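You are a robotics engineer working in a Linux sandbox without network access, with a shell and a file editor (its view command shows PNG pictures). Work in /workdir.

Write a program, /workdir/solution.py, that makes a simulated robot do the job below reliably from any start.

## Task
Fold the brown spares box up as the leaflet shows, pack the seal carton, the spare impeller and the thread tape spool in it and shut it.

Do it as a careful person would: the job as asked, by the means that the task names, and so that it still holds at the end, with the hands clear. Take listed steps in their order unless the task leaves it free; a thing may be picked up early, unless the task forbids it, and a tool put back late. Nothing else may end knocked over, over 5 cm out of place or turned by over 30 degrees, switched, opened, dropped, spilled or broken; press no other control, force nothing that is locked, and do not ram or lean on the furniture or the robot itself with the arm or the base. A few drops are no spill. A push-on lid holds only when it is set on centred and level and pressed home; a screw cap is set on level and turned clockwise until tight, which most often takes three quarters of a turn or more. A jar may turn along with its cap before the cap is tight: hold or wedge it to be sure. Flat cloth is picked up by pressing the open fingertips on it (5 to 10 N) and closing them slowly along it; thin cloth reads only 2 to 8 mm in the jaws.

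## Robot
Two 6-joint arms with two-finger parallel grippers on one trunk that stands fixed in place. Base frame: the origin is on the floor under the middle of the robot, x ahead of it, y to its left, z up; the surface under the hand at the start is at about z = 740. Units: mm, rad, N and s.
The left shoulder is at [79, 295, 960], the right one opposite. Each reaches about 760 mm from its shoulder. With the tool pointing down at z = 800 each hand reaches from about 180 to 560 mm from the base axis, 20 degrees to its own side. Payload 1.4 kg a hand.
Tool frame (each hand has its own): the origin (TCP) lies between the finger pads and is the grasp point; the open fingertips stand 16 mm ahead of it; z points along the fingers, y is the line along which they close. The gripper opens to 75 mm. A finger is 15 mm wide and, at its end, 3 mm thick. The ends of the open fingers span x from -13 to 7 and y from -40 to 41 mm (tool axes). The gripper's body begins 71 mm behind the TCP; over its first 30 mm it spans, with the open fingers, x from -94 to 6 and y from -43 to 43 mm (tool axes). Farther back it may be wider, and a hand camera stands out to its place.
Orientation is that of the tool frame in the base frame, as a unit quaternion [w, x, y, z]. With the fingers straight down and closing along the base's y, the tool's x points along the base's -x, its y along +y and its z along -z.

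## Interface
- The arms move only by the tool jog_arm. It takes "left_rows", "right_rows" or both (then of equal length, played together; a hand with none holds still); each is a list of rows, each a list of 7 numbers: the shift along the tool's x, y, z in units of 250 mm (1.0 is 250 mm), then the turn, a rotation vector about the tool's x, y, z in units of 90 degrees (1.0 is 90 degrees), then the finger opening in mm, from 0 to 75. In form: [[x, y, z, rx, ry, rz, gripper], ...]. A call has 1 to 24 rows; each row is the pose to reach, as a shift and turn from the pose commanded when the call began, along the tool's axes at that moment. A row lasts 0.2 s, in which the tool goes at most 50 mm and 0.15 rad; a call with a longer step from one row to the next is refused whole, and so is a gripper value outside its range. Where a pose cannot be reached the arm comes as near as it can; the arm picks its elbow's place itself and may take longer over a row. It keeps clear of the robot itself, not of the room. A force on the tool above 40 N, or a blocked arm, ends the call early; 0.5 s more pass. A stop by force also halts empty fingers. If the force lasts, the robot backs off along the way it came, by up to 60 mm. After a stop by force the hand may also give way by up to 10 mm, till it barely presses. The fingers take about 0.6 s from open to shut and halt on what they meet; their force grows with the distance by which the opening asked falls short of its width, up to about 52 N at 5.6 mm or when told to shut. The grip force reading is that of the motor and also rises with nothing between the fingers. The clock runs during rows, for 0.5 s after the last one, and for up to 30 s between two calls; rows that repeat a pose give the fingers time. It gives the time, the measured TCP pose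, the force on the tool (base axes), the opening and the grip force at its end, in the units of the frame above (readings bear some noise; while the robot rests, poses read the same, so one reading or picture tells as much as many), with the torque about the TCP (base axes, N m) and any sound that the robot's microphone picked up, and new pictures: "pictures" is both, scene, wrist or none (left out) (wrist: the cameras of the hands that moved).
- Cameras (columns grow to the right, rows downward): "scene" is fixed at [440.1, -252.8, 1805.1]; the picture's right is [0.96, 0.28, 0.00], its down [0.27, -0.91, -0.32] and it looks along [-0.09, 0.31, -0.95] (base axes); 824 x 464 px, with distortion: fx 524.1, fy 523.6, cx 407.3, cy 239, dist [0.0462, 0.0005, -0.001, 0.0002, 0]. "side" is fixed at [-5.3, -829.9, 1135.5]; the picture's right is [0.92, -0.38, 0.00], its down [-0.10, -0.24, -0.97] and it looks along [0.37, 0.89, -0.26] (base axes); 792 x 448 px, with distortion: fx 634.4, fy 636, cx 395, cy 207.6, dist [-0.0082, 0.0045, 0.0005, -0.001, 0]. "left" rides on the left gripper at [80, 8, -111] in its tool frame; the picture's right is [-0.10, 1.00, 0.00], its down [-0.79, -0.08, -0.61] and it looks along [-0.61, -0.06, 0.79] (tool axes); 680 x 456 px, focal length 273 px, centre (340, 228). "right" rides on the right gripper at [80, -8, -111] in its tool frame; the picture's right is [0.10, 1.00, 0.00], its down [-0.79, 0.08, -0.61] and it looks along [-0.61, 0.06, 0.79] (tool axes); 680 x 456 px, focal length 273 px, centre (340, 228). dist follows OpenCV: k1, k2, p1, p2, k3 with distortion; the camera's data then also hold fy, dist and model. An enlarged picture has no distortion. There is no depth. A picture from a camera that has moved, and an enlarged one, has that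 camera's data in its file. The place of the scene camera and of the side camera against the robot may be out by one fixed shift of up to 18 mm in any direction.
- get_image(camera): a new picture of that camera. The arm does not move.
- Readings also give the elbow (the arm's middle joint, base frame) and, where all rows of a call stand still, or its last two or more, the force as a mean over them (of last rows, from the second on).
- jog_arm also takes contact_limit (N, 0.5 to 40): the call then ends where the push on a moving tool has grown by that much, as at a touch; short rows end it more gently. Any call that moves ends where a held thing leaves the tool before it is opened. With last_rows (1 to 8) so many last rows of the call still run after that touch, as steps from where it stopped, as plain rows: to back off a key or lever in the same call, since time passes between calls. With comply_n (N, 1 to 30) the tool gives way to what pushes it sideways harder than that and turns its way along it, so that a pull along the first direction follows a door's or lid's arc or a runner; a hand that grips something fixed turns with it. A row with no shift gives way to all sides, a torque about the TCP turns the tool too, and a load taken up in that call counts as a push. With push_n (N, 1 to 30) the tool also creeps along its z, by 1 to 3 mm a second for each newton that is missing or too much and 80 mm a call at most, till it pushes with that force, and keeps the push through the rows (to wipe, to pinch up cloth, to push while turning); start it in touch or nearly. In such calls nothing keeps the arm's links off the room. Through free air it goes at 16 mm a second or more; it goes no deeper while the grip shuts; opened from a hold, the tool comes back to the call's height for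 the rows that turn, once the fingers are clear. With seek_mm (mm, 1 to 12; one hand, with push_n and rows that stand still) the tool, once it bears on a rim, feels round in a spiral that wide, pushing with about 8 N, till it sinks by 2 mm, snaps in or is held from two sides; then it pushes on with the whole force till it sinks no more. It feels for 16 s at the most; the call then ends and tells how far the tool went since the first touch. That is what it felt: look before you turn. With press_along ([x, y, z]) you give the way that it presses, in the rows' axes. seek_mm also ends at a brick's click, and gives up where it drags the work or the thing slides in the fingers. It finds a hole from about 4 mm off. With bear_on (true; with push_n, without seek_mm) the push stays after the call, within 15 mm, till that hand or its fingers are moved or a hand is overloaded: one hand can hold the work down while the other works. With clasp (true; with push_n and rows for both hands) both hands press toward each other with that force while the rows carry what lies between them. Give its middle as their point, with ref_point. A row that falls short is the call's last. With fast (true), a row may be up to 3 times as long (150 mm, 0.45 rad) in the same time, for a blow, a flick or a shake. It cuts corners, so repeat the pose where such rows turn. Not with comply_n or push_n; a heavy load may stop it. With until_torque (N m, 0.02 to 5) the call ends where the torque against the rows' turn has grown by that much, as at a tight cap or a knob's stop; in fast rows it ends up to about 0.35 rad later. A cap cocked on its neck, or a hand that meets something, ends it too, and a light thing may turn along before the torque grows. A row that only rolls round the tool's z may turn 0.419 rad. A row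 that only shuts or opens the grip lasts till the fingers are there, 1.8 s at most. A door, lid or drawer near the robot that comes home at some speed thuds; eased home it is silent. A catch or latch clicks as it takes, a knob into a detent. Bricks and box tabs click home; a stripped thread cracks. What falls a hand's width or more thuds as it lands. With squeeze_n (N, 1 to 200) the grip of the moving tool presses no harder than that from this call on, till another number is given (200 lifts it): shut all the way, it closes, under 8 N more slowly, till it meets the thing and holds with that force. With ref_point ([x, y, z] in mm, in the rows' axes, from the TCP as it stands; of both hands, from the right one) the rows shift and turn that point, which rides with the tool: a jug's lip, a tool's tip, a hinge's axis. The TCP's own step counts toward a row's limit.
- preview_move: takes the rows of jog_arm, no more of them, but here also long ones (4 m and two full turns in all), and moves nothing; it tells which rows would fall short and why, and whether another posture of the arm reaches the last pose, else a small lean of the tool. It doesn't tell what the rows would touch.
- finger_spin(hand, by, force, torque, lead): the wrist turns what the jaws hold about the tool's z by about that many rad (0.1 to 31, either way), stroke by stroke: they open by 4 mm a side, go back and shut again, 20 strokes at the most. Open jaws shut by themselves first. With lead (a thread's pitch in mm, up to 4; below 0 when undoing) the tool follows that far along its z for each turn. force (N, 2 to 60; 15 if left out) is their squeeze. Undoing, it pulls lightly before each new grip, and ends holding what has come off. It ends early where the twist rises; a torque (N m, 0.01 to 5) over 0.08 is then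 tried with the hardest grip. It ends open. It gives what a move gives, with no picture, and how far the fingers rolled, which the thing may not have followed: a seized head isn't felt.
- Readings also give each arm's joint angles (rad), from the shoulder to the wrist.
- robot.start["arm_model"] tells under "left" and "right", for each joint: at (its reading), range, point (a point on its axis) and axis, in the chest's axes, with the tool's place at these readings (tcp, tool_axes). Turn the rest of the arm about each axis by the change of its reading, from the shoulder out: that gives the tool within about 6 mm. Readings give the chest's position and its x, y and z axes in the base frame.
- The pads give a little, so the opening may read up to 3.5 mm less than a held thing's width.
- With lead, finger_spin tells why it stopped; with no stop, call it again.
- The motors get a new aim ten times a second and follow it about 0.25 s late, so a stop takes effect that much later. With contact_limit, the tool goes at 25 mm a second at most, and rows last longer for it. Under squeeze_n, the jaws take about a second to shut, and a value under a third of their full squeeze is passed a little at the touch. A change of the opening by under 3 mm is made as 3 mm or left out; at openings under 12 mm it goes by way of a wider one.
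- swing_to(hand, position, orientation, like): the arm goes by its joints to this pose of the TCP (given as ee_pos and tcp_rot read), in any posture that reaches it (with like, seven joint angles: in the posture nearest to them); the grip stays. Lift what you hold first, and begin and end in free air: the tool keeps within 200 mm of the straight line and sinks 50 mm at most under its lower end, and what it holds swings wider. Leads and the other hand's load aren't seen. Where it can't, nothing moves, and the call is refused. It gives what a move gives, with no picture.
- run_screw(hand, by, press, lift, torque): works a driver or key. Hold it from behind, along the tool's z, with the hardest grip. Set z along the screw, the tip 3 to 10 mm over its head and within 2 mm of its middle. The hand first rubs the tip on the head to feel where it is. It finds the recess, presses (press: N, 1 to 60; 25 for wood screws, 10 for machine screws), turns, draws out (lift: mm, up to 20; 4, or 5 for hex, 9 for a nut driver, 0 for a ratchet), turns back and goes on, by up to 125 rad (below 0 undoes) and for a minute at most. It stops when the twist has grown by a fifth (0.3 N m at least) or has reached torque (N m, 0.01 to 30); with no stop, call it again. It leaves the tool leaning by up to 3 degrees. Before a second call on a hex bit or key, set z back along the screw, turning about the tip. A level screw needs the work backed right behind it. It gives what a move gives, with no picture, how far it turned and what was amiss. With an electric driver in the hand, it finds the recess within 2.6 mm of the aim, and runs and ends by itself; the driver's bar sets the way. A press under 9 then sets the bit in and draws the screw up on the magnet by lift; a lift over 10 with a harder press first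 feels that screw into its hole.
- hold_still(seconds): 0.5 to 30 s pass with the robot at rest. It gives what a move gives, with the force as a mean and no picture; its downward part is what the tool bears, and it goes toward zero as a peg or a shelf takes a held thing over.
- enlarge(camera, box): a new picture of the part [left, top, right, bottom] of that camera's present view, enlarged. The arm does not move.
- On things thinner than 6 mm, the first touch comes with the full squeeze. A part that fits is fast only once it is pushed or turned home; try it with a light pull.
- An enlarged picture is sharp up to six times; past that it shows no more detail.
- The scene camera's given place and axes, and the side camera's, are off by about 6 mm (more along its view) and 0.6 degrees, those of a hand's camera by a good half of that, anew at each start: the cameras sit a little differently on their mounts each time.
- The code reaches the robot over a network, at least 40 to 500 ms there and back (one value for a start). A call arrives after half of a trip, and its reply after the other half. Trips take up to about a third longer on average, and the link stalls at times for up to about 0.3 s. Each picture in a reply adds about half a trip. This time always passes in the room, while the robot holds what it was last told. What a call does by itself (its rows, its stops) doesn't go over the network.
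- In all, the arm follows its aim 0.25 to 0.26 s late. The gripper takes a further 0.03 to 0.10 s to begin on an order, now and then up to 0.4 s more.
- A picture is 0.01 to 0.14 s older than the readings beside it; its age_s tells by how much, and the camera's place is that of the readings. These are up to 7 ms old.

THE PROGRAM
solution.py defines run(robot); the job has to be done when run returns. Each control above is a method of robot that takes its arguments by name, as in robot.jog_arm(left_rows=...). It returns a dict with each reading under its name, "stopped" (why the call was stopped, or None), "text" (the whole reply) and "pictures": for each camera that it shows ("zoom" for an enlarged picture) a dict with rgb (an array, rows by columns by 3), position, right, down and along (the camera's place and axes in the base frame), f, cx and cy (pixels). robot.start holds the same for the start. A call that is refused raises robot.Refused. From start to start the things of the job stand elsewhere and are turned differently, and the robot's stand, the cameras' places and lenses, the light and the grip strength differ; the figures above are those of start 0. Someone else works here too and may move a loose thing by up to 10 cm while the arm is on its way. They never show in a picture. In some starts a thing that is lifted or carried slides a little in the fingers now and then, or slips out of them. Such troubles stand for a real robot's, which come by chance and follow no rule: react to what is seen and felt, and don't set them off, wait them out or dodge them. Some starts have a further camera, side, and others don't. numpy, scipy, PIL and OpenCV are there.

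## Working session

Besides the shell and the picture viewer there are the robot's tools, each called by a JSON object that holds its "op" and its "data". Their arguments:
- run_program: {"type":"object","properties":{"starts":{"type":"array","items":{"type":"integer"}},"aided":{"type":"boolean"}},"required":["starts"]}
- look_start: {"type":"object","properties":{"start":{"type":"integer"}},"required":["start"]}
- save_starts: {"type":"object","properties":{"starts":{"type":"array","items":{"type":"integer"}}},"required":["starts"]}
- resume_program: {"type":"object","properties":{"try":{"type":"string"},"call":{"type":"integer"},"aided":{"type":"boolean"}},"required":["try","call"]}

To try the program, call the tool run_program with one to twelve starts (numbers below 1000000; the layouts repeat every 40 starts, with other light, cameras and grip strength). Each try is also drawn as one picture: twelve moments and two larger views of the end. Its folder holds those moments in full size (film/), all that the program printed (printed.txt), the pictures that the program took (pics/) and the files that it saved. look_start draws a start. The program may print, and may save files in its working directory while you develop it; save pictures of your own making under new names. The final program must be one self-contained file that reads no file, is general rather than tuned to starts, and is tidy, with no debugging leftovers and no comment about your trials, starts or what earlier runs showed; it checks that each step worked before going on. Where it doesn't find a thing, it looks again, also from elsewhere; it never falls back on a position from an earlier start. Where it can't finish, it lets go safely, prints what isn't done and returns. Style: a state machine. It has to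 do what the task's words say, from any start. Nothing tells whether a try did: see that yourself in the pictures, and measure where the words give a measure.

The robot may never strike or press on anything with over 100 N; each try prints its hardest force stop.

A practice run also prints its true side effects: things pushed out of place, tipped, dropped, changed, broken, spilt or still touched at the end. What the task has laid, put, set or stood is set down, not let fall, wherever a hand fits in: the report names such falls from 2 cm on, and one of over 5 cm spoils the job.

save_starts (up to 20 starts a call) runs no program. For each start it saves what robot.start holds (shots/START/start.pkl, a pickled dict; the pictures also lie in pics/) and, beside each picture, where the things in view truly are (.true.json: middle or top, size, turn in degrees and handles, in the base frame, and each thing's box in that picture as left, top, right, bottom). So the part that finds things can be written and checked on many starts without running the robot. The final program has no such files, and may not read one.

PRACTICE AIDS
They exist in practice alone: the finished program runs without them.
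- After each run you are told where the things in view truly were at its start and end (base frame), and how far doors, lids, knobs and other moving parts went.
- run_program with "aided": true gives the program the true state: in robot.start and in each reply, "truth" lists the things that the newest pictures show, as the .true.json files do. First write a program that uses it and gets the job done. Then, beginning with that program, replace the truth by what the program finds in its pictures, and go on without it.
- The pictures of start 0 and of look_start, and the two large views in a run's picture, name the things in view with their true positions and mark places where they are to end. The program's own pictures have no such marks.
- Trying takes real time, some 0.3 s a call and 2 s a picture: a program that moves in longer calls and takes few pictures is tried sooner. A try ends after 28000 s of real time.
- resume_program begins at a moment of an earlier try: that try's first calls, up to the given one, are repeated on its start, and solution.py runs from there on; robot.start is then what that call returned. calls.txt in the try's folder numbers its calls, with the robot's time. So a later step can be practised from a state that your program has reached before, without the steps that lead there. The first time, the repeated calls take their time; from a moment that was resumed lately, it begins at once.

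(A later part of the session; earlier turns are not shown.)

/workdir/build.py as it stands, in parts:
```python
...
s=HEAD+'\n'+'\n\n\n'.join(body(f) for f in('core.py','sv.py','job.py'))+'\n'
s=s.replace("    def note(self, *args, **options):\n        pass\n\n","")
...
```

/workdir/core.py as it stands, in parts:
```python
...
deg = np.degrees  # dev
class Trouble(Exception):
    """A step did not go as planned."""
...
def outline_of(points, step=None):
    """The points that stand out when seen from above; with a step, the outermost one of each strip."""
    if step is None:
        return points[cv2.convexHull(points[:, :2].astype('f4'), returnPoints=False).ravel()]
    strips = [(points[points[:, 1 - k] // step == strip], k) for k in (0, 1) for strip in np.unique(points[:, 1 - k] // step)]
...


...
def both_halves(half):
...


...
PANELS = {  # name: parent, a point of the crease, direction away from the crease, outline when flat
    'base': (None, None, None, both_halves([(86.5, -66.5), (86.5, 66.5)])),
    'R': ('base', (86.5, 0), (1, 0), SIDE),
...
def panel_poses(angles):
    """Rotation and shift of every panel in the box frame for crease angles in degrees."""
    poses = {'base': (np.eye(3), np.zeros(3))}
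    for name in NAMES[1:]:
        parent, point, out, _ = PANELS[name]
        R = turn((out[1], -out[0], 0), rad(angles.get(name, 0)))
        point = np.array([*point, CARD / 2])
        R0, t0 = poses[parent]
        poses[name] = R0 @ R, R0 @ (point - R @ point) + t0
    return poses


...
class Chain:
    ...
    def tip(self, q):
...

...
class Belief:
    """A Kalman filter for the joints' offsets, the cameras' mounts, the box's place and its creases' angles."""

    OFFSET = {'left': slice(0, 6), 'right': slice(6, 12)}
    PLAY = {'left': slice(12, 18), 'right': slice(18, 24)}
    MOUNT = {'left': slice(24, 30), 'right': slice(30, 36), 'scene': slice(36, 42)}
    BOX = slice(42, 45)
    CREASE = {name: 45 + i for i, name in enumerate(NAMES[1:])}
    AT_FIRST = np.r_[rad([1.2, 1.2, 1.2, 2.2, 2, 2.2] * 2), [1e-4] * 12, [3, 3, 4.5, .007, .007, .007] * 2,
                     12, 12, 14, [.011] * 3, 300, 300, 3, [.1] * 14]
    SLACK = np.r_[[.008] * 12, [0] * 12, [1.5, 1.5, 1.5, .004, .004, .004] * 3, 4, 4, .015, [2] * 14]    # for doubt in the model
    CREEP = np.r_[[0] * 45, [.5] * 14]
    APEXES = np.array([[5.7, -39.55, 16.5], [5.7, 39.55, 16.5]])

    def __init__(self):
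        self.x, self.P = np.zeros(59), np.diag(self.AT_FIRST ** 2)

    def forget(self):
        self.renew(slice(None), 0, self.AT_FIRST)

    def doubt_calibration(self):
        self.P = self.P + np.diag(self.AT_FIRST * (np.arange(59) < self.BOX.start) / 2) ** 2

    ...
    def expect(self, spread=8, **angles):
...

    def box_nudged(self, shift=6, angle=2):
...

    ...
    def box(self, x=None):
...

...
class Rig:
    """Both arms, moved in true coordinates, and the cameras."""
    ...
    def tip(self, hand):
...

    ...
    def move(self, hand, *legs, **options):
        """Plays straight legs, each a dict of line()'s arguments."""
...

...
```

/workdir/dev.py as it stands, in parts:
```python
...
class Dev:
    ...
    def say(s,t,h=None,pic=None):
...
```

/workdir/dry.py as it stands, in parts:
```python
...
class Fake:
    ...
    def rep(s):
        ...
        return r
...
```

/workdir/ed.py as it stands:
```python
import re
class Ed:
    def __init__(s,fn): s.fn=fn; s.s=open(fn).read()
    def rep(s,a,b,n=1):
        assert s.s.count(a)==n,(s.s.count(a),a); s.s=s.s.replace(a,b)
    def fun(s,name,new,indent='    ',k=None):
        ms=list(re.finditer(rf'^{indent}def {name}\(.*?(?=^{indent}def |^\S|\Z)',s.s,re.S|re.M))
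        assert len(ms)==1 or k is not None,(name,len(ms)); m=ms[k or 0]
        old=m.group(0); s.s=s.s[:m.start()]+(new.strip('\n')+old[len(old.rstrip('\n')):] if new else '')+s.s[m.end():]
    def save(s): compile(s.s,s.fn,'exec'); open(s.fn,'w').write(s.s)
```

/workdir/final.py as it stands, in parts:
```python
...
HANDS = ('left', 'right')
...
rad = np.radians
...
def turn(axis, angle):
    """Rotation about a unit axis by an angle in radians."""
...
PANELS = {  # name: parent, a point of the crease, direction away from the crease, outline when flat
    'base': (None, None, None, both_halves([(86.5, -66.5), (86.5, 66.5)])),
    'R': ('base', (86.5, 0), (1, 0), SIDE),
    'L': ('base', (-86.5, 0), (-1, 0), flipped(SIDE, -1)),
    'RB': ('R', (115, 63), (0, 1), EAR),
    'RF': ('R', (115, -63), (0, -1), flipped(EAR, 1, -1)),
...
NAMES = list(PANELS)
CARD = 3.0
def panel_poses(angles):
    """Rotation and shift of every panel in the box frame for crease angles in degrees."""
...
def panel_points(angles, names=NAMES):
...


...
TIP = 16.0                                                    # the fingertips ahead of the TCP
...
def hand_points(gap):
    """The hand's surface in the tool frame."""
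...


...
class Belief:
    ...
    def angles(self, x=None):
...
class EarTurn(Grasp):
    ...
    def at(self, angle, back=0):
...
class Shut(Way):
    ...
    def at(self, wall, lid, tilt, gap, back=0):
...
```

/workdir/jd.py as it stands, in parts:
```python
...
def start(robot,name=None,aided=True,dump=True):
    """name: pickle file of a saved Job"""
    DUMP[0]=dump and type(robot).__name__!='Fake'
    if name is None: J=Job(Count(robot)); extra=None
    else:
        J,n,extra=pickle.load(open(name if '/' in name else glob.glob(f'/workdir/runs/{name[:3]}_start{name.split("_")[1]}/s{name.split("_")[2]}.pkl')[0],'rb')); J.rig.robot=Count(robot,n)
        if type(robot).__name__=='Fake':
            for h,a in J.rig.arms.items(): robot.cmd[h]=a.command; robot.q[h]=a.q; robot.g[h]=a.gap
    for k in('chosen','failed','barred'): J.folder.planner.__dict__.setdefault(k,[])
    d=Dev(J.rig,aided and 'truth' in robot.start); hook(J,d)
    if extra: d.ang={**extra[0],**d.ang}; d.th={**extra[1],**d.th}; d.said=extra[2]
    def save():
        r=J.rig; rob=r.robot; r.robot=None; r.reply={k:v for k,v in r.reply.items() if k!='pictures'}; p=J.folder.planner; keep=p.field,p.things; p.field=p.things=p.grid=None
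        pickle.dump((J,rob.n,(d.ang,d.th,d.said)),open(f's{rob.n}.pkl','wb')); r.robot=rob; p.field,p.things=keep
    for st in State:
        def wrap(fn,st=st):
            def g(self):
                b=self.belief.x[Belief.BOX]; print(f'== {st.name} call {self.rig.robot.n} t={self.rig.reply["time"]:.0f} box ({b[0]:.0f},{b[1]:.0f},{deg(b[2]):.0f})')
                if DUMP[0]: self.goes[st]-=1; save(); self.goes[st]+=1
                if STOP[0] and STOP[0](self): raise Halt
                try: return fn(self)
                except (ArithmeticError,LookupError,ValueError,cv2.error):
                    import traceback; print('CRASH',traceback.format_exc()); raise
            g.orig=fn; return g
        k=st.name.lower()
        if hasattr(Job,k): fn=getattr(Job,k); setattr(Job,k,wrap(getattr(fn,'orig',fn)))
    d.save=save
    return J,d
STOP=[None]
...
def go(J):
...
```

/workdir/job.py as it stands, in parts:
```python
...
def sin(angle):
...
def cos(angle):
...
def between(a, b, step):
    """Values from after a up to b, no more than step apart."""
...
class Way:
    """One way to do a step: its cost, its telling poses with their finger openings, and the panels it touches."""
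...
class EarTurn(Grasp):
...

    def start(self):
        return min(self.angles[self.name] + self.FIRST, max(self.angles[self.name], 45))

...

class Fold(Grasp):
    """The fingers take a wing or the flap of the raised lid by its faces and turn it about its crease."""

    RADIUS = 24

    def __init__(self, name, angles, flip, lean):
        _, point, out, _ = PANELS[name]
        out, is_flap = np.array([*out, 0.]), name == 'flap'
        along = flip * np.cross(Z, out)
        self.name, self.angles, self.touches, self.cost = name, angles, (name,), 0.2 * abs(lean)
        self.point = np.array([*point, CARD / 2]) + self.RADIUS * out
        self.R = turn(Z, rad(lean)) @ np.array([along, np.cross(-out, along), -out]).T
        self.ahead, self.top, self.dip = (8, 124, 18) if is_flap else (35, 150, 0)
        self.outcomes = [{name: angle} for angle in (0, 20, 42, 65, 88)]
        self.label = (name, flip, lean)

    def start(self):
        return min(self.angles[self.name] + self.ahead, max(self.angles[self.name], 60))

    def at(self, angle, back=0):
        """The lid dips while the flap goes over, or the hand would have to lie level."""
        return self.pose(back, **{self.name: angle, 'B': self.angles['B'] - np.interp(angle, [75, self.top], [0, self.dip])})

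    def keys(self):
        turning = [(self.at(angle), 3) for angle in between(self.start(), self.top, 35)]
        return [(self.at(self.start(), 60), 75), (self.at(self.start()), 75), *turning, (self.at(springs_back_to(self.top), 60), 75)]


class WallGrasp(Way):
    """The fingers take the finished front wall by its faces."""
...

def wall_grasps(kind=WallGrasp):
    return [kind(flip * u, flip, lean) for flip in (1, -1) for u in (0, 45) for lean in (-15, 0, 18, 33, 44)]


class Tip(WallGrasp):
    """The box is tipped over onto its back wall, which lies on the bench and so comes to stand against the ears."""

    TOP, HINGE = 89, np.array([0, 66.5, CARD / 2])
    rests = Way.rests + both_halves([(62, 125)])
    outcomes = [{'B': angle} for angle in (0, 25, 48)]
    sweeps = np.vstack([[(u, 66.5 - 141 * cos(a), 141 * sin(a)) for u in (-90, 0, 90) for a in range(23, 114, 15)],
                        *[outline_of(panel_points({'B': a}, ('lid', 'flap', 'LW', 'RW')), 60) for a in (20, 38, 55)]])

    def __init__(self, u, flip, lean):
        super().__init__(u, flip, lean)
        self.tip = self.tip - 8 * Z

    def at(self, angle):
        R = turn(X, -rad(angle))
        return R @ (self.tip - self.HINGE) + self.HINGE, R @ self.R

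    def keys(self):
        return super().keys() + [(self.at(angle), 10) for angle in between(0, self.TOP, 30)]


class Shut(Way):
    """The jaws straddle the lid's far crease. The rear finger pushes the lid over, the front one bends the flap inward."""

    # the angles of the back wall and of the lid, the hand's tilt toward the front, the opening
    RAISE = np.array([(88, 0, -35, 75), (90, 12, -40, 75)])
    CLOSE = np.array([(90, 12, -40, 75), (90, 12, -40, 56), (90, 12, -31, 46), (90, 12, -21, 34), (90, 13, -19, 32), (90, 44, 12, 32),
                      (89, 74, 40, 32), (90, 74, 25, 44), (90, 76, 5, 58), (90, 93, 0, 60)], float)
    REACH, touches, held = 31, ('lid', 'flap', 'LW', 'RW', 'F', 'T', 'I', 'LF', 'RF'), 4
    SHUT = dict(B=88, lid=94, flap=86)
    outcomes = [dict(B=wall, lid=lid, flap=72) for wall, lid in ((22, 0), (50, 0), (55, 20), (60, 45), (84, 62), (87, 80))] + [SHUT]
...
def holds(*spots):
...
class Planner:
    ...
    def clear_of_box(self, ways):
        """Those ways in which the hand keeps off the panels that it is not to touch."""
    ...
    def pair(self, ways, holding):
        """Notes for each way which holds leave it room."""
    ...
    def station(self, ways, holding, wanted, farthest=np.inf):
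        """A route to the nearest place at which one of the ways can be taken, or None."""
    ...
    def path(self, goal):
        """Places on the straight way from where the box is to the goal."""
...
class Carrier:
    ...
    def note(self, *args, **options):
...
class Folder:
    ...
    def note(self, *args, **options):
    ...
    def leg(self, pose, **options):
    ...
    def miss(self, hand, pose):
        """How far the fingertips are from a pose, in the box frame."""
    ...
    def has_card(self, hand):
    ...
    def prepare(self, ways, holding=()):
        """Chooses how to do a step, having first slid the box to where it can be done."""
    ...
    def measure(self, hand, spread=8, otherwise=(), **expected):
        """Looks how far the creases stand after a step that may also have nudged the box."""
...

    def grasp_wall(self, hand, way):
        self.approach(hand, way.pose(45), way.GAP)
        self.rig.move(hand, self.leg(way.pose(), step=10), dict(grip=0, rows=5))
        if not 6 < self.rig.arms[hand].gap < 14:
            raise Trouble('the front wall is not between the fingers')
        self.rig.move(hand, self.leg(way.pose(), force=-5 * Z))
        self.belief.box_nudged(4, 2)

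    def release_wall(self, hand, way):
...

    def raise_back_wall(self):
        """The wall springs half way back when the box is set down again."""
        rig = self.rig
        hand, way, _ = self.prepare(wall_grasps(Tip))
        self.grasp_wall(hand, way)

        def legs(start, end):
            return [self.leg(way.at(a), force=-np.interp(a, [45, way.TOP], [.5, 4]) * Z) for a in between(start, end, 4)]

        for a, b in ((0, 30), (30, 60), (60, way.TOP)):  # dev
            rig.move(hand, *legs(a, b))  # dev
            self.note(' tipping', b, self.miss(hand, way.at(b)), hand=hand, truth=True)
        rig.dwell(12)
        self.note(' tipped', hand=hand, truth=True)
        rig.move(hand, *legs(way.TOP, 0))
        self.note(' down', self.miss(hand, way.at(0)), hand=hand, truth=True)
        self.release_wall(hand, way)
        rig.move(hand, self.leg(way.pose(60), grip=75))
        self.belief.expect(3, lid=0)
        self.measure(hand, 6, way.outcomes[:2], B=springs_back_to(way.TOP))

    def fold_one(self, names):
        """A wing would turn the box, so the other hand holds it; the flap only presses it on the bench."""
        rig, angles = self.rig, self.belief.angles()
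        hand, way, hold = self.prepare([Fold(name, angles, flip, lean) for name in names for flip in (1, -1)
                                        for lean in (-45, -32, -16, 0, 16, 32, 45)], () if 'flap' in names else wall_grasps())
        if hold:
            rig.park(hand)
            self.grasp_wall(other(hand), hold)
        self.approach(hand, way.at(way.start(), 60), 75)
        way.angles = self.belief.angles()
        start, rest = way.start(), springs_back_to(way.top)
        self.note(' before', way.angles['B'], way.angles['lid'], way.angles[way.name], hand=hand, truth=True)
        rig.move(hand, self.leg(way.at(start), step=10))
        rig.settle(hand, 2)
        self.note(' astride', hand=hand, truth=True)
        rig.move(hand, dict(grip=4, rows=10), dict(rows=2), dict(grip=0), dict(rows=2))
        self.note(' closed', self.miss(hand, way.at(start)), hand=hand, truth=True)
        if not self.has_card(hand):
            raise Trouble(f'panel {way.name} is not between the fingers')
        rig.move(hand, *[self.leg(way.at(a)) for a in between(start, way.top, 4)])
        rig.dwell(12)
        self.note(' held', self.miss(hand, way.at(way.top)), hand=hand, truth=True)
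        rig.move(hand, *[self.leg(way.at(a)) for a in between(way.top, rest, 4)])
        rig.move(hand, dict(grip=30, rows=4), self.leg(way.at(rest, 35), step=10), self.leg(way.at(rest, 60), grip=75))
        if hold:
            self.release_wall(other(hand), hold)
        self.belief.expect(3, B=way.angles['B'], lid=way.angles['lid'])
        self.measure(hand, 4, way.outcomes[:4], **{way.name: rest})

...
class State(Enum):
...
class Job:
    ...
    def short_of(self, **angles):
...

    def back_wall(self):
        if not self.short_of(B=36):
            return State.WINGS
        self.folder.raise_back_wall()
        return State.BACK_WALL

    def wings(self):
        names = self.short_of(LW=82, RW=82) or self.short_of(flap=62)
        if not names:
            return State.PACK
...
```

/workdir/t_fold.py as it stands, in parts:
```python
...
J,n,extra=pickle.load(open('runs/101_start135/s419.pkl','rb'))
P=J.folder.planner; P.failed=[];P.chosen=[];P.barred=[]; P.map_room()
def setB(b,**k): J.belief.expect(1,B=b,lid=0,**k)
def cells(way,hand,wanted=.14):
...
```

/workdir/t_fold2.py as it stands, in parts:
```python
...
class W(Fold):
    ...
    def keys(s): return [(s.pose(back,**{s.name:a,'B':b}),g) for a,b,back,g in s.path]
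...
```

```bash
cd /workdir && cat > e20.py <<'E'
from ed import Ed
e=Ed('job.py')
a=e.s.index('class Fold(Grasp):'); b=e.s.index('    def start(self):\n        return min(self.angles[self.name] + self.ahead')
e.s=e.s[:a]+'''class Fold(Grasp):
    """The fingers take a wing or the flap of the raised lid by its faces and turn it about its crease."""

    POINTS = {'LW': (-113, 204), 'RW': (113, 204), 'flap': (0, 272)}

    def __init__(self, name, angles, flip, lean):
        out, is_flap = np.array([*PANELS[name][2], 0.]), name == 'flap'
        along = flip * np.cross(Z, out)
        self.name, self.angles, self.cost = name, angles, 0.15 * abs(lean)
        self.point = np.array([*self.POINTS[name], CARD / 2])
        self.R = turn(Z, rad(flip * lean)) @ np.array([along, np.cross(-out, along), -out]).T
        self.ahead, self.top, self.dip = (8, 124, 18) if is_flap else (35, 149, 0)
        self.touches = ('flap', 'lid', 'LW', 'RW') if is_flap else (name, 'flap')[:1 + (angles['flap'] < 15)]
        self.outcomes = [{name: angle} for angle in (0, 20, 42, 65, 88)]
        self.label = (name, flip, lean)

'''+e.s[b:]
e.rep("for lean in (-45, -32, -16, 0, 16, 32, 45)], () if","for lean in (0, 16, 32, 46)], () if")
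e.save()
E
python e20.py && time python dry.py 0 1 2 3 5 8 10 13 | sed 's/^\([0-9]*\) .* F\.[lr]1\?0/\1/'
```

```text
0 >(500,80,39) wall.r-1 >(460,80,69) RW.l46 ASIDE ASIDE ASIDE ['While folding the wings and the flap: there is no place at which the hands reach the box.'] 297c 43s
1 >(440,20,353) wall.l-1 >(400,20,53) RW.l46 ASIDE ASIDE ASIDE ['While folding the wings and the flap: there is no place at which the hands reach the box.'] 278c 42s
2 >(500,220,165) wall.l1 >(400,200,95) RW.l46 ASIDE ASIDE ASIDE ['While folding the wings and the flap: there is no place at which the hands reach the box.'] 288c 42s
3 >(480,400,188) wall.l1 >(380,240,88) RW.l46 ASIDE ASIDE ASIDE ['While folding the wings and the flap: there is no place at which the hands reach the box.'] 284c 44s
5 >(420,0,350) wall.l-1 >(400,-20,50) RW.l46 ASIDE ASIDE ASIDE ['While folding the wings and the flap: there is no place at which the hands reach the box.'] 297c 40s
8 >(480,-120,38) wall.r-1 >(400,-40,58) RW.l46 ['While folding the wings and the flap: there is no place at which the hands reach the box.'] 298c 31s
10 >(400,-40,345) wall.l-1 >(400,-20,55) RW.l46 ASIDE ASIDE ASIDE ['While folding the wings and the flap: there is no place at which the hands reach the box.'] 260c 34s
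13 >(440,20,353) wall.l-1 >(400,20,53) RW.l46 ASIDE ASIDE ASIDE ['While folding the wings and the flap: there is no place at which the hands reach the box.'] 283c 41s
real	2m45.978s
user	4m41.969s
sys	0m27.628s
```

```bash
cd /workdir && cat > t_fold5.py <<'E'
from t_fold import *
for rw in(0,88):
  setB(50,RW=rw,LW=0)
  for name in('RW','LW')[rw>0:]:
    for flip in(1,-1):
      for lean in(0,16,32,46):
        w=Fold(name,J.belief.angles(),flip,lean); ok=P.clear_of_box([w])
        pts=panel_points(J.belief.angles(),[x for x in NAMES if x not in w.touches]); t=cKDTree(pts[pts[:,2]>12])
        hs=[(hand_points(g)-TIP*Z)@R.T+p for (p,R),g in w.keys()]
        if ok:
            H=P.clear_of_box(wall_grasps()); P.pair([w],H); r=P.station([w],H,.14)
            print(rw,name,flip,lean,[int(t.query(h)[0].min()) for h in hs],[int(cells(w,h).sum()) for h in HANDS],w.holds.sum(),r and (r[-1][:2],deg(r[-1][2])%360))
E
python t_fold5.py
```

```text
1402
0 RW 1 16 [94, 47, 29, 29, 23, 12, 87] [0, 0] 3 None
0 RW 1 32 [87, 46, 27, 27, 22, 9, 79] [14, 0] 20 None
0 RW 1 46 [78, 46, 26, 26, 21, 9, 69] [174, 0] 20 (array([420.,  20.]), np.float64(53.96388704065807))
0 RW -1 0 [98, 48, 31, 30, 24, 13, 91] [4, 0] 0 None
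0 RW -1 16 [94, 47, 29, 25, 23, 12, 49] [1, 11] 2 None
0 LW 1 0 [98, 48, 31, 30, 25, 13, 91] [8, 0] 0 None
0 LW 1 16 [94, 47, 29, 25, 23, 12, 49] [5, 5] 2 None
0 LW -1 16 [94, 47, 29, 29, 23, 12, 87] [0, 0] 3 None
0 LW -1 32 [87, 46, 27, 27, 22, 9, 79] [6, 0] 20 None
0 LW -1 46 [78, 46, 26, 26, 21, 9, 69] [152, 5] 20 (array([420.,  20.]), np.float64(103.96388704065807))
88 LW 1 0 [98, 48, 31, 30, 25, 13, 91] [8, 0] 0 None
88 LW 1 16 [94, 47, 29, 25, 23, 12, 49] [5, 5] 2 None
88 LW -1 16 [94, 47, 29, 29, 23, 12, 87] [0, 0] 3 None
```

```bash
cd /workdir && cat > t_fold6.py <<'E'
from t_fold import *
setB(50,RW=88,LW=0)
an=J.belief.angles(); Rl,tl=panel_poses(an)['lid']
for pt in((-113,204),(-113,196),(-113,188),(-115,204),(-113,212)):
  for top in(149,146):
    out=[]
    for lean in(32,40,46,52,58):
        w=Fold('LW',an,-1,lean); w.point[:2]=pt; p,R=w.at(top); hp=hand_points(3); h=(hp-TIP*Z)@R.T+p
        d={n:cKDTree(panel_points(an,[n])).query(h)[0] for n in('RW','lid','flap')}
        out.append(f"{lean}: "+'/'.join(f'{v.min():.0f}' for v in d.values())+str(hp[d['RW'].argmin()].round().astype(int)))
    print(pt,top,' | '.join(out))
E
python t_fold6.py
```

```text
1402
(-113, 204) 149 32: 4/9/9[-95  42 -85] | 40: 5/10/5[-95  42 -85] | 46: 5/10/3[-95  42 -75] | 52: 6/10/2[-95  42 -75] | 58: 12/10/3[-95  42 -64]
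(-113, 204) 146 32: 13/13/14[-82  42 -85] | 40: 13/12/10[-82  42 -85] | 46: 13/12/7[-95  42 -75] | 52: 13/12/4[-95  42 -75] | 58: 16/12/3[-95  42 -64]
(-113, 196) 149 32: 7/9/10[-82  42 -85] | 40: 6/6/6[-95  42 -85] | 46: 5/7/3[-95  42 -75] | 52: 5/6/2[-95  42 -85] | 58: 8/7/3[-95  42 -75]
(-113, 196) 146 32: 13/13/14[-82  42 -85] | 40: 13/10/10[-95  42 -75] | 46: 13/10/7[-95  42 -75] | 52: 13/10/4[-95  42 -75] | 58: 14/10/2[-95  42 -75]
(-113, 188) 149 32: 8/8/15[-82  42 -85] | 40: 6/6/7[-95  42 -85] | 46: 5/2/2[-95  42 -75] | 52: 5/4/2[-95  42 -85] | 58: 6/2/2[-95  42 -85]
(-113, 188) 146 32: 14/13/18[-82  42 -85] | 40: 13/10/11[-82  42 -85] | 46: 13/7/7[-95  42 -75] | 52: 13/5/4[-95  42 -75] | 58: 13/6/3[-95  42 -75]
(-115, 204) 149 32: 5/10/10[-82  42 -85] | 40: 5/10/6[-82  42 -85] | 46: 4/10/4[-95  42 -75] | 52: 5/11/1[-95  42 -75] | 58: 11/11/2[-95  42 -64]
(-115, 204) 146 32: 13/14/15[-82  42 -85] | 40: 13/14/11[-82  42 -85] | 46: 13/13/8[-82  42 -85] | 52: 13/13/5[-95  42 -75] | 58: 15/13/2[-95  42 -64]
(-113, 212) 149 32: 5/11/9[-95  42 -85] | 40: 6/11/6[-95  42 -85] | 46: 5/11/3[-95  42 -75] | 52: 9/11/3[-95  42 -75] | 58: 15/10/2[-95  42 -64]
(-113, 212) 146 32: 13/13/14[-82  42 -85] | 40: 13/12/10[-82  42 -85] | 46: 13/12/8[-95  42 -75] | 52: 14/12/5[-95  42 -75] | 58: 19/12/2[-95  42 -64]
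```

```bash
cd /workdir && python - <<'E'
from ed import Ed
e=Ed('job.py')
e.rep("""        self.touches = ('flap', 'lid', 'LW', 'RW') if is_flap else (name, 'flap')[:1 + (angles['flap'] < 15)]
""","""        self.touches = ('LW', 'RW', 'flap', 'lid')[:4 if is_flap else 3 if angles['flap'] < 15 else 2]
""")
e.save()
E
time python dry.py 0 1 2 3 5 8 10 13 | sed 's/^\([0-9]*\) .* F\.[lr]1\?0/\1/'
```

```text
0 >(500,80,39) wall.r-1 >(460,80,69) RW.l46 >(380,60,109) LW.r46 >(400,80,119) flap.l16 impe.r0 cart.r0 spoo.r24 >(380,40,119) shut.l25 [] 380c 28s
1 >(440,20,353) wall.l-1 >(400,20,53) RW.l46 >(420,-20,103) LW.r46 flap.l32 impe.r0 cart.r15 spoo.r24 >(400,-20,113) shut.l25 [] 350c 24s
2 >(500,220,165) wall.l1 >(400,200,95) RW.l46 >(400,60,115) LW.r46 flap.l16 impe.r0 ASIDE cart.r15 spoo.r24 shut.l25 [] 367c 24s
3 >(480,400,188) wall.l1 >(380,240,88) RW.l46 >(380,40,108) LW.r46 >(380,80,108) >(380,100,128) flap.l16 impe.l0 ['While packing the parts: the left hand finds no free way to [ 319. -114.  798.].'] 296c 30s
5 >(420,0,350) wall.l-1 >(400,-20,50) RW.l46 >(400,-20,100) LW.r46 flap.l32 impe.r0 cart.r15 spoo.r24 >(400,-180,160) shut.r25 [] 367c 26s
8 >(480,-120,38) wall.r-1 >(400,-40,58) RW.l46 >(420,-80,98) LW.r46 flap.l32 impe.r0 cart.r15 spoo.r24 >(420,-200,158) shut.r25 [] 400c 32s
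10 >(400,-40,345) wall.l-1 >(400,-20,55) RW.l46 >(380,-100,95) LW.r46 >(420,-100,95) flap.l32 impe.r0 cart.r15 spoo.r24 >(400,-20,115) shut.l25 [] 340c 23s
13 >(440,20,353) wall.l-1 >(400,20,53) RW.l46 >(420,-20,103) LW.r46 flap.l32 impe.r0 cart.r15 spoo.r24 >(400,-20,113) shut.l25 [] 358c 26s
real	1m56.211s
user	3m8.944s
sys	0m19.365s
```

```bash
cd /workdir
cat > solution.py <<'E'
import sys; sys.path.insert(0,'/workdir')
from jd import *
def run(robot):
    J,d=start(robot,'101_135_419'); J.GOES=4; J.state=State.BACK_WALL
    STOP[0]=lambda J:J.state in(State.PACK,State.RECOVER)
    go(J)
E
```

```text
(no output)
```

{"op": "resume_program", "data": {"try": "101_start135", "call": 419, "aided": true}}

```text
start 135: the program ran to its end; ended at 1144 s after 160 calls; force stops 0; side effects: none; picture: runs/105_start135/film.png
truly, at the start (base frame, mm): brown spares box middle [422.0, 42.0, 741.0], turned 34.0 degrees; seal carton middle [326.0, -178.0, 752.0], turned -99.0 degrees; brown spares box inside top [421.0, 43.0, 743.0], turned 34.0 degrees; spare impeller middle [545.0, -195.0, 751.0], turned -108.0 degrees; thread tape spool middle [392.0, -341.0, 749.0], turned 55.0 degrees; brown spares box left back ear middle [276.0, 56.0, 741.0], turned to 0.0 degrees (shut 90.0, open 0.0); brown spares box left lid wing middle [234.0, 140.0, 741.0], turned to 0.0 degrees (shut 90.0, open 0.0); brown spares box left side middle [327.0, -21.0, 741.0], turned to -0.0 degrees (shut 90.0, open 0.0); brown spares box back wall middle [370.0, 120.0, 741.0], turned to -0.0 degrees (shut 90.0, open 0.0); brown spares box lid middle [321.0, 194.0, 741.0], turned to -0.0 degrees (shut 90.0, open 0.0); brown spares box left front ear middle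 [378.0, -99.0, 741.0], turned to -0.0 degrees (shut 90.0, open 0.0); brown spares box lid flap middle [275.0, 265.0, 741.0], turned to -0.0 degrees (shut 90.0, open 0.0); brown spares box front wall middle [474.0, -37.0, 741.0], turned to -0.0 degrees (shut 90.0, open 0.0); brown spares box right back ear middle [466.0, 182.0, 741.0], turned to 0.0 degrees (shut 90.0, open 0.0); brown spares box right lid wing middle [405.0, 253.0, 741.0], turned to 0.0 degrees (shut 90.0, open 0.0); brown spares box wall top middle [491.0, -63.0, 741.0], turned to -0.0 degrees (shut 90.0, open 0.0)
truly, at the end (base frame, mm): brown spares box middle [458.0, -31.0, 741.0], turned 53.0 degrees; seal carton middle [326.0, -178.0, 752.0], turned -99.0 degrees; brown spares box inside top [457.0, -30.0, 743.0], turned 53.0 degrees; spare impeller middle [545.0, -195.0, 751.0], turned -108.0 degrees; thread tape spool middle [392.0, -341.0, 749.0], turned 55.0 degrees; brown spares box lid flap middle [302.0, 88.0, 875.0], turned to 71.8 degrees (shut 90.0, open 0.0); brown spares box left lid wing middle [291.0, -8.0, 833.0], turned to 88.4 degrees (shut 90.0, open 0.0); brown spares box lid middle [333.0, 64.0, 815.0], turned to -0.1 degrees (shut 90.0, open 0.0); brown spares box right lid wing middle [392.0, 123.0, 833.0], turned to 88.7 degrees (shut 90.0, open 0.0); brown spares box left back ear middle [371.0, -38.0, 770.0], turned to 86.8 degrees (shut 90.0, open 0.0); brown spares box back wall middle [388.0, 22.0, 759.0], turned to 39.1 degrees (shut 90.0, open 0.0); brown spares box right back ear middle [442.0, 54.0, 770.0], turned to 86.7 degrees (shut 90.0, open 0.0); brown spares box left side middle [405.0, -101.0, 769.0], turned to 88.7 degrees (shut 90.0, open 0.0);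 brown spares box right side middle [511.0, 38.0, 769.0], turned to 89.0 degrees (shut 90.0, open 0.0); brown spares box wall top middle [509.0, -70.0, 797.0], turned to 79.8 degrees (shut 90.0, open 0.0); brown spares box inner wall middle [506.0, -68.0, 771.0], turned to 99.3 degrees (shut 90.0, open 0.0)
truly, parts that move: brown spares box left back ear turns from 90 (shut) to 0 (open) degrees: 0 at the start, -22.5 to 147.5 on the way, 86.8 at the end; brown spares box left lid wing turns from 90 (shut) to 0 (open) degrees: 0 at the start, 0 to 148.7 on the way, 88.4 at the end; brown spares box left side turns from 90 (shut) to 0 (open) degrees: -0 at the start, -0 to 146 on the way, 88.7 at the end; brown spares box back wall turns from 90 (shut) to 0 (open) degrees: -0 at the start, -1.9 to 88.2 on the way, 39.1 at the end; brown spares box lid turns from 90 (shut) to 0 (open) degrees: -0 at the start, -3.5 to 3.4 on the way, -0.1 at the end; brown spares box left front ear turns from 90 (shut) to 0 (open) degrees: -0 at the start, -22.3 to 147.8 on the way, 89.6 at the end; brown spares box lid flap turns from 90 (shut) to 0 (open) degrees: -0 at the start, -0 to 121.5 on the way, 71.8 at the end; brown spares box front wall turns from 90 (shut) to 0 (open) degrees: -0 at the start, -2 to 90.4 on the way, 89.6 at the end
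```

```bash
cd /workdir; cut -c1-230 runs/105_start135/log.txt
```

```text
== BACK_WALL call 419 t=837 box (419,23,14)
slide left ('L', 1, 0) [440.   0.] 353.96
 seen {} {'B': -0.1, 'R': 89.1, 'RF': 89.6} [437, -4] -7.0
plan left ('wall', 0, -1, 18) None
 tipping 30 [ 0.6  0.7 -0.2] {'B': 24.6, 'lid': 2.9} [437, 6] -7.0 tilt 27 775.0 [  0.6 -30.7  90.7] F[ 2.2 -1.   2.3] g9.0/51.2
 tipping 60 [2.6 0.9 0.6] {'LB': 87.0, 'B': 57.5, 'lid': 0.4} [442, 30] -6.0 tilt 58 798.0 [  2.6  27.3 128.5] F[-0.3  0.6  3.2] g9.0/52.1
 tipping 89 [1.1 1.9 2.5] {'LB': 89.5, 'B': 87.9, 'RB': 89.5} [446, 62] -6.0 tilt 88 808.0 [  1.1  94.7 134. ] F[0.3 0.6 4.4] g9.0/51.2
 tipped {} [446, 62] -6.0 tilt 88 808.0 [  1.4  94.7 133.8] F[-0.9  1.3  5.5] g8.6/51.4
 down [-0.6 -0.7  1.3] {'LB': 87.0, 'B': 39.3, 'RB': 86.9} [435, -6] -7.0 [ -0.6 -63.7  31.3] F[-3.   2.4 -0.5] g8.6/51.1
 seen {'B': '40+-1.4'} {} [436, -7] -7.0
== BACK_WALL call 457 t=904 box (438,-4,-6)
== WINGS call 457 t=904 box (438,-4,-6)
slide right ('L', -1, 0) [500. -20.] 24.12
 seen {} {} [493, -25] 24.0
plan left ('LW', -1, 46) ('wall', 0, -1, 18)
 before 39.16 -1.14 0.23 {'I': 99.9} [492, -23] 24.0 [-143.9  179.7  146.3] F[ 0.4 -0.9  0.4] g74.6/0.1 hold 7.1
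 astride {} [492, -23] 24.0 [-106.8  164.   100.1] F[0.3 1.3 1.3] g74.6/0.2 hold 6.6
  # 485 stopped in row 10 (left hand): the held thing left the tool; the commanded pose is now the measured one
 closed [ 0.6  0.2 -2.6] {'LW': 34.0} [492, -23] 24.0 [-106.7  163.3   98.6] F[-0.3 -0.2  1. ] g2.2/52.4 hold 7.5
 held [-2.   0.7 -0.7] {'B': 40.6, 'LW': 148.7, 'lid': -3.0} [493, -22] 23.0 tilt 1 742.0 [-57.4 165.   99. ] F[-2.7  0.8 -1.5] g1.9/52.2 hold 7.4
 seen {'LW': '91+-1.0'} {'LW': 88.4, 'I': 98.9} [493, -22] 23.0
== WINGS call 500 t=993 box (493,-18,24)
slide right ('L', 1, 0) [440. -40.] 43.65
 seen {} {'lid': -1.9} [441, -44] 43.0
plan left ('RW', 1, 46) ('wall', -45, -1, 0)
 before 39.89 -1.39 -0.47 {'I': 100.3} [440, -44] 43.0 [138.8 179.8 148.7] F[-2.8  2.5 -0.5] g74.9/0.1 hold 7.2
  settle [-0.1  0.2  2.1] -> [-0.7 -0.5 -1.8] 1 calls; trim [0. 6. 0. 0. 0. 0.]
 astride {} [440, -44] 43.0 [106.7 162.4 100.1] F[ 0.2 -0.8  0.9] g74.9/0.1 hold 6.6
  # 529 stopped in row 11 (left hand): the held thing left the tool; the commanded pose is now the measured one
 closed [-3.2  0.4 -4. ] {'RW': 33.5} [441, -44] 43.0 [104.3 162.7  97.9] F[-0.9  0.7  1.2] g2.2/52.4 hold 5.8
 held [ 0.9  0.7 -1.3] {'B': 39.5, 'lid': -0.8, 'RW': 149.3} [439, -44] 44.0 [ 56.4 164.   99.4] F[ 0.9 -0.9  0.2] g1.9/52.0 hold 6.5
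 seen {'RW': '89+-4.0'} {'I': 99.3, 'RW': 88.7} [439, -44] 44.0
== WINGS call 544 t=1080 box (442,-39,44)
slide right ('L', 1, 0) [460. -20.] 54.06
 seen {} {} [457, -28] 53.0
plan right ('flap', 1, 32) None
 before 40.86 -2.19 0.42 {} [457, -28] 53.0 [-36.3 256.8 170.8] F[-0.9 -0.1  1.1] g74.9/0.0
  settle [-0.3 -0.7  1.5] -> [-0.3 -0.7  1.5] 0 calls; trim [0. 0. 0. 0. 0. 0.]
 astride {} [457, -28] 53.0 [ -0.8 222.6 136. ] F[-0.4  1.1  1. ] g74.9/0.1
 closed [-0.4 -1.4 -1.4] {'flap': 7.8} [458, -28] 53.0 [ -0.4 221.4 133.1] F[-0.2  0.5  0. ] g1.9/51.6
 held [-2.2  1.   0.9] {'B': 38.2, 'lid': 2.9, 'flap': 121.5} [455, -30] 53.0 tilt 18 762.0 [ -2.2 210.8  83.1] F[-0.3 -0.7  1.3] g1.9/52.0
 seen {'flap': '74+-0.9'} {'lid': -0.1, 'flap': 71.8} [458, -31] 53.0
== WINGS call 579 t=1144 box (457,-27,53)
== PACK call 579 t=1144 box (457,-27,53)
halted
```

View /workdir/runs/105_start135/film.png

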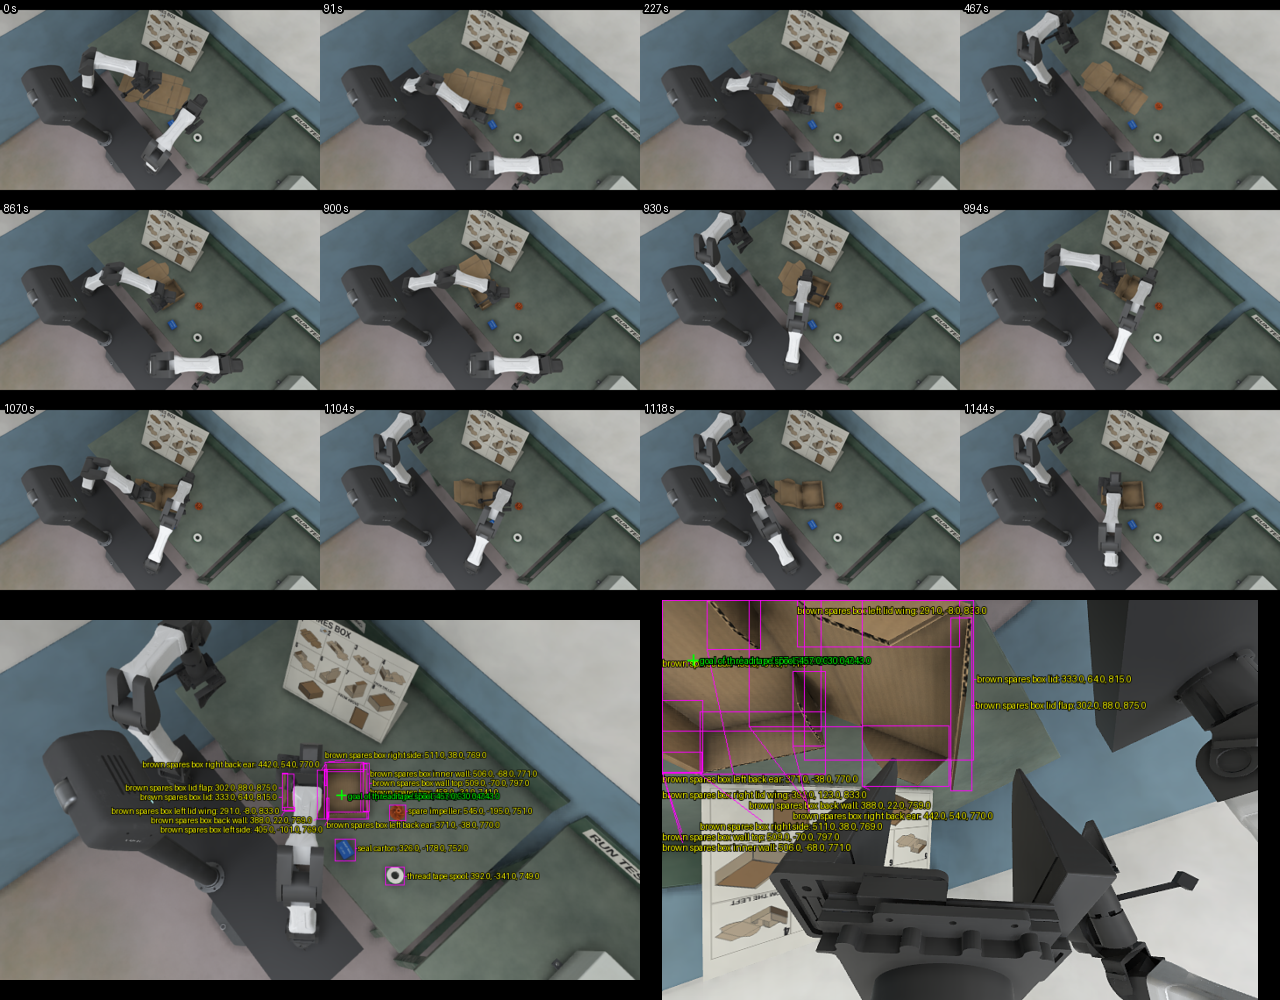

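```bash
cd /workdir && for f in runs/09[89]_*/log.txt runs/101_*/log.txt; do grep -B2 "== PACK" $f | grep -m1 "seen {'B'" | sed "s/.*} {.*'B': \([0-9.]*\).*/\1/" | cut -c1-8; done | tr '\n' ' '; echo
cat > e21.py <<'E'
from ed import Ed
e=Ed('core.py')
e.rep("'base': (None, None, None, both_halves([(86.5, -66.5), (86.5, 66.5)])),","'base': (None, (0, 66.5), (0, -1), both_halves([(86.5, -66.5), (86.5, 66.5)])),")
e.rep('''    """Rotation and shift of every panel in the box frame for crease angles in degrees."""
    poses = {'base': (np.eye(3), np.zeros(3))}
    for name in NAMES[1:]:
        parent, point, out, _ = PANELS[name]
''','''    """Rotation and shift of every panel in the box frame for crease angles in degrees; the base's angle tips the box."""
    poses = {}
    for name, (parent, point, out, _) in PANELS.items():
''')
e.rep("        R0, t0 = poses[parent]\n","        R0, t0 = poses.get(parent, (np.eye(3), np.zeros(3)))\n")
e.rep("enumerate(NAMES[1:])}","enumerate(NAMES)}")
e.rep("300, 300, 3, [.1] * 14]","300, 300, 3, [.1] * 15]")
e.rep("4, 4, .015, [2] * 14]","4, 4, .015, 0, [2] * 14]")
e.rep("np.r_[[0] * 45, [.5] * 14]","np.r_[[0] * 46, [.5] * 14]")
e.rep("self.x, self.P = np.zeros(59), np.diag","self.x, self.P = np.zeros(len(self.AT_FIRST)), np.diag")
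e.rep("(np.arange(59) < self.BOX.start)","(np.arange(len(self.x)) < self.BOX.start)")
e.save()
e=Ed('job.py')
a=e.s.index('def wall_grasps(kind'); b=e.s.index('class Shut(Way):')
e.s=e.s[:a]+'''class Tip(WallGrasp):
    """The box is tipped over onto its back wall, which lies on the bench and so comes to stand against the ears."""

    TOP, REST = 89, 40
    touches = WallGrasp.touches + ('B', 'lid', 'flap', 'LW', 'RW')
    rests = Way.rests + both_halves([(62, 125)])
    outcomes = [dict(base=base, B=wall) for base, wall in ((0, 0), (0, 20), (0, REST), (35, 35), (55, 55), (75, 75))]
    sweeps = np.vstack([[(u, 66.5 - 141 * cos(a), 141 * sin(a)) for u in (-90, 0, 90) for a in range(23, 114, 15)],
                        *[outline_of(panel_points({'B': a}, touches[-4:]), 60) for a in (17, 34, 50)]])

    def __init__(self, u, flip, lean, start):
        super().__init__(u, flip, lean)
        self.tip, self.start = self.tip - 8 * Z, start

    def at(self, angle, back=0):
        R, t = panel_poses({'base': angle})['base']
        return R @ (self.tip - back * self.R[:, 2]) + t, R @ self.R

    def pose(self, back=0):
        return self.at(self.start, back)

    def keys(self):
        return super().keys() + [(self.at(angle), 10) for angle in np.linspace(0, self.TOP, 4)] + [(self.at(0, 60), 75)]


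def wall_grasps(kind=WallGrasp, *more):
    return [kind(flip * u, flip, lean, *more) for flip in (1, -1) for u in (0, 45) for lean in (-15, 0, 18, 33, 44)]


'''+e.s[b:]
e.rep("""        if not 6 < self.rig.arms[hand].gap < 14:
            raise Trouble('the front wall is not between the fingers')
        self.rig.move(hand, self.leg(way.pose(), force=-5 * Z))
        self.belief.box_nudged(4, 2)
""","""        self.has_wall(hand)
        self.rig.move(hand, self.leg(way.pose(), force=-press * Z))
        self.belief.box_nudged(4, 2)

    def has_wall(self, hand):
        if not 6 < self.rig.arms[hand].gap < 14:
            raise Trouble('the front wall is not between the fingers')
""")
e.rep("def grasp_wall(self, hand, way):","def grasp_wall(self, hand, way, press=5):")
e.fun('raise_back_wall','''
    def raise_back_wall(self):
        """The wall springs half way back when the box is set down again."""
        rig = self.rig
        hand, way, _ = self.prepare(wall_grasps(Tip, self.belief.angles()['base']))

        def tip_to(angle):
            rig.move(hand, *[self.leg(way.at(a), force=-np.interp(a, [45, way.TOP], [.5, 4]) * Z) for a in between(way.start, angle, 4)])
            way.start = angle
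            self.note(' tipped', angle, self.miss(hand, way.pose()), hand=hand, truth=True)
            self.has_wall(hand)

        self.grasp_wall(hand, way, .5)
        tip_to(way.TOP)
        rig.dwell(12)
        self.has_wall(hand)
        tip_to(0)
        self.release_wall(hand, way)
        rig.move(hand, self.leg(way.pose(60), grip=75))
        self.belief.expect(.1, base=0)
        self.belief.expect(3, lid=0)
        self.measure(hand, 6, [{'B': 0}, {'B': 20}], B=way.REST)
''')
e.rep("""        self.note(' held', self.miss(hand, way.at(way.top)), hand=hand, truth=True)
        rig.move(hand, *[self.leg(way.at(a)) for a in between(way.top, rest, 4)])""","""        self.note(' held', self.miss(hand, way.at(way.top)), hand=hand, truth=True)
        slipped = not self.has_card(hand)
        rig.move(hand, *[self.leg(way.at(a)) for a in between(way.top, rest, 4)])""")
e.rep("self.measure(hand, 4, way.outcomes[:4], **{way.name: rest})","self.measure(hand, 4, way.outcomes[:4], **{way.name: rest - 25 * slipped})")
e.fun('back_wall','''
    def back_wall(self):
        if self.short_of(base=12):
            self.belief.expect(.1, base=0)
            if not self.short_of(B=28):
                return State.WINGS
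        self.folder.raise_back_wall()
        return State.BACK_WALL
''')
e.save()
e=Ed('jd.py')
e.rep("        if type(robot).__name__=='Fake':\n            for h,a","        B=J.belief\n        if len(B.x)==59: B.x=np.insert(B.x,45,0); B.P=np.insert(np.insert(B.P,45,0,0),45,0,1); B.P[45,45]=.01\n        if type(robot).__name__=='Fake':\n            for h,a")
e.save()
E
python e21.py; grep -n "59\b\|NAMES\[1" core.py sv.py job.py | cut -c1-140
cat > solution.py <<'E'
import sys; sys.path.insert(0,'/workdir')
from jd import *
def run(robot):
    J,d=start(robot,'101_135_419'); J.GOES=6; J.state=State.BACK_WALL
    dwell=Rig.dwell; once=[1]
    def slip(self,s):
        dwell(self,s)
        if once:
            once.pop(); h=self.last_moved; tip,R=self.tip(h)
            self.move(h,dict(grip=14,rows=3,force=0*Z),dict(tip=tip-32*R[:,2]),dict(grip=0,rows=4)); d.say('SLIP',h)
    Rig.dwell=slip
    go(J)
E
```

```text
 seen {'  seen {'  seen {'  seen {'  seen {'  seen {'  seen {'  seen {'  seen {'  seen {'  seen {'  seen {'  seen {'  seen {'  seen {'  seen {'  seen {'  seen {'  seen {'  seen {'  seen {'  seen {'  seen {'  seen {'  seen {'  seen {'  seen {'  seen {' 
```

{"op": "resume_program", "data": {"try": "101_start135", "call": 419, "aided": true}}

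```text
start 135: the program crashed; ended at 837 s after 0 calls; force stops 0; side effects: none; picture: runs/106_start135/film.png
truly, at the start (base frame, mm): brown spares box middle [422.0, 42.0, 741.0], turned 34.0 degrees; seal carton middle [326.0, -178.0, 752.0], turned -99.0 degrees; brown spares box inside top [421.0, 43.0, 743.0], turned 34.0 degrees; spare impeller middle [545.0, -195.0, 751.0], turned -108.0 degrees; thread tape spool middle [392.0, -341.0, 749.0], turned 55.0 degrees; brown spares box left back ear middle [276.0, 56.0, 741.0], turned to 0.0 degrees (shut 90.0, open 0.0); brown spares box left lid wing middle [234.0, 140.0, 741.0], turned to 0.0 degrees (shut 90.0, open 0.0); brown spares box left side middle [327.0, -21.0, 741.0], turned to -0.0 degrees (shut 90.0, open 0.0); brown spares box back wall middle [370.0, 120.0, 741.0], turned to -0.0 degrees (shut 90.0, open 0.0); brown spares box lid middle [321.0, 194.0, 741.0], turned to -0.0 degrees (shut 90.0, open 0.0); brown spares box left front ear middle [378.0, -99.0, 741.0], turned to -0.0 degrees (shut 90.0, open 0.0); brown spares box lid flap middle [275.0, 265.0, 741.0], turned to -0.0 degrees (shut 90.0, open 0.0); brown spares box front wall middle [474.0, -37.0, 741.0], turned to -0.0 degrees (shut 90.0, open 0.0); brown spares box right back ear middle [466.0, 182.0, 741.0], turned to 0.0 degrees (shut 90.0, open 0.0); brown spares box right lid wing middle [405.0, 253.0, 741.0], turned to 0.0 degrees (shut 90.0, open 0.0); brown spares box wall top middle [491.0, -63.0, 741.0], turned to -0.0 degrees (shut 90.0, open 0.0)
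truly, at the end (base frame, mm): brown spares box middle [418.0, 18.0, 742.0], turned 13.0 degrees; seal carton middle [326.0, -178.0, 752.0], turned -99.0 degrees; brown spares box inside top [417.0, 20.0, 743.0], turned 13.0 degrees; spare impeller middle [545.0, -195.0, 751.0], turned -108.0 degrees; thread tape spool middle [392.0, -341.0, 749.0], turned 55.0 degrees; brown spares box wall top middle [432.0, -44.0, 797.0], turned to 80.5 degrees (shut 90.0, open 0.0); brown spares box lid middle [376.0, 197.0, 741.0], turned to 0.7 degrees (shut 90.0, open 0.0); brown spares box inner wall middle [432.0, -40.0, 771.0], turned to 98.7 degrees (shut 90.0, open 0.0); brown spares box front wall middle [433.0, -47.0, 769.0], turned to 89.6 degrees (shut 90.0, open 0.0); brown spares box back wall middle [396.0, 110.0, 742.0], turned to -1.0 degrees (shut 90.0, open 0.0); brown spares box left front ear middle [376.0, -57.0, 769.0], turned to 89.6 degrees (shut 90.0, open 0.0); brown spares box right back ear middle [459.0, 94.0, 770.0], turned to 87.4 degrees (shut 90.0, open 0.0); brown spares box left back ear middle [347.0, 68.0, 770.0], turned to 87.6 degrees (shut 90.0, open 0.0); brown spares box right lid wing middle [475.0, 223.0, 742.0], turned to 0.3 degrees (shut 90.0, open 0.0); brown spares box left lid wing middle [275.0, 176.0, 742.0], turned to 0.2 degrees (shut 90.0, open 0.0); brown spares box left side middle [333.0, -2.0, 769.0], turned to 89.1 degrees (shut 90.0, open 0.0)
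truly, parts that move: brown spares box left back ear turns from 90 (shut) to 0 (open) degrees: 0 at the start, 0 to 87.6 on the way, 87.6 at the end; brown spares box left lid wing turns from 90 (shut) to 0 (open) degrees: 0 at the start, 0 to 0.2 on the way, 0.2 at the end; brown spares box left side turns from 90 (shut) to 0 (open) degrees: -0 at the start, -0 to 89.1 on the way, 89.1 at the end; brown spares box back wall turns from 90 (shut) to 0 (open) degrees: -0 at the start, -1 to -0 on the way, -1 at the end; brown spares box lid turns from 90 (shut) to 0 (open) degrees: -0 at the start, -0 to 0.7 on the way, 0.7 at the end; brown spares box left front ear turns from 90 (shut) to 0 (open) degrees: -0 at the start, -0 to 89.6 on the way, 89.6 at the end; brown spares box lid flap turns from 90 (shut) to 0 (open) degrees: -0 at the start, -0 to -0 on the way, -0 at the end; brown spares box front wall turns from 90 (shut) to 0 (open) degrees: -0 at the start, -0 to 89.6 on the way, 89.6 at the end
Traceback (most recent call last):
  File "solution.py", line 2, in <module>
    from jd import *
  File "/workdir/jd.py", line 3, in <module>
    import job,time
  File "/workdir/job.py", line 238, in <module>
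    class Tip(WallGrasp):
  File "/workdir/job.py", line 246, in Tip
    *[outline_of(panel_points({'B': a}, touches[-4:]), 60) for a in (17, 34, 50)]])
                                        ^^^^^^^
NameError: name 'touches' is not defined
```

```bash
cd /workdir; grep -v "^ lid\|lower\|settle" runs/106_start135/log.txt | cut -c1-150 | awk '/== WINGS/{w=1} !w || /^==|While|seen|plan|CRASH|box is/' | head -70
```

```text
grep: runs/106_start135/log.txt: No such file or directory
```

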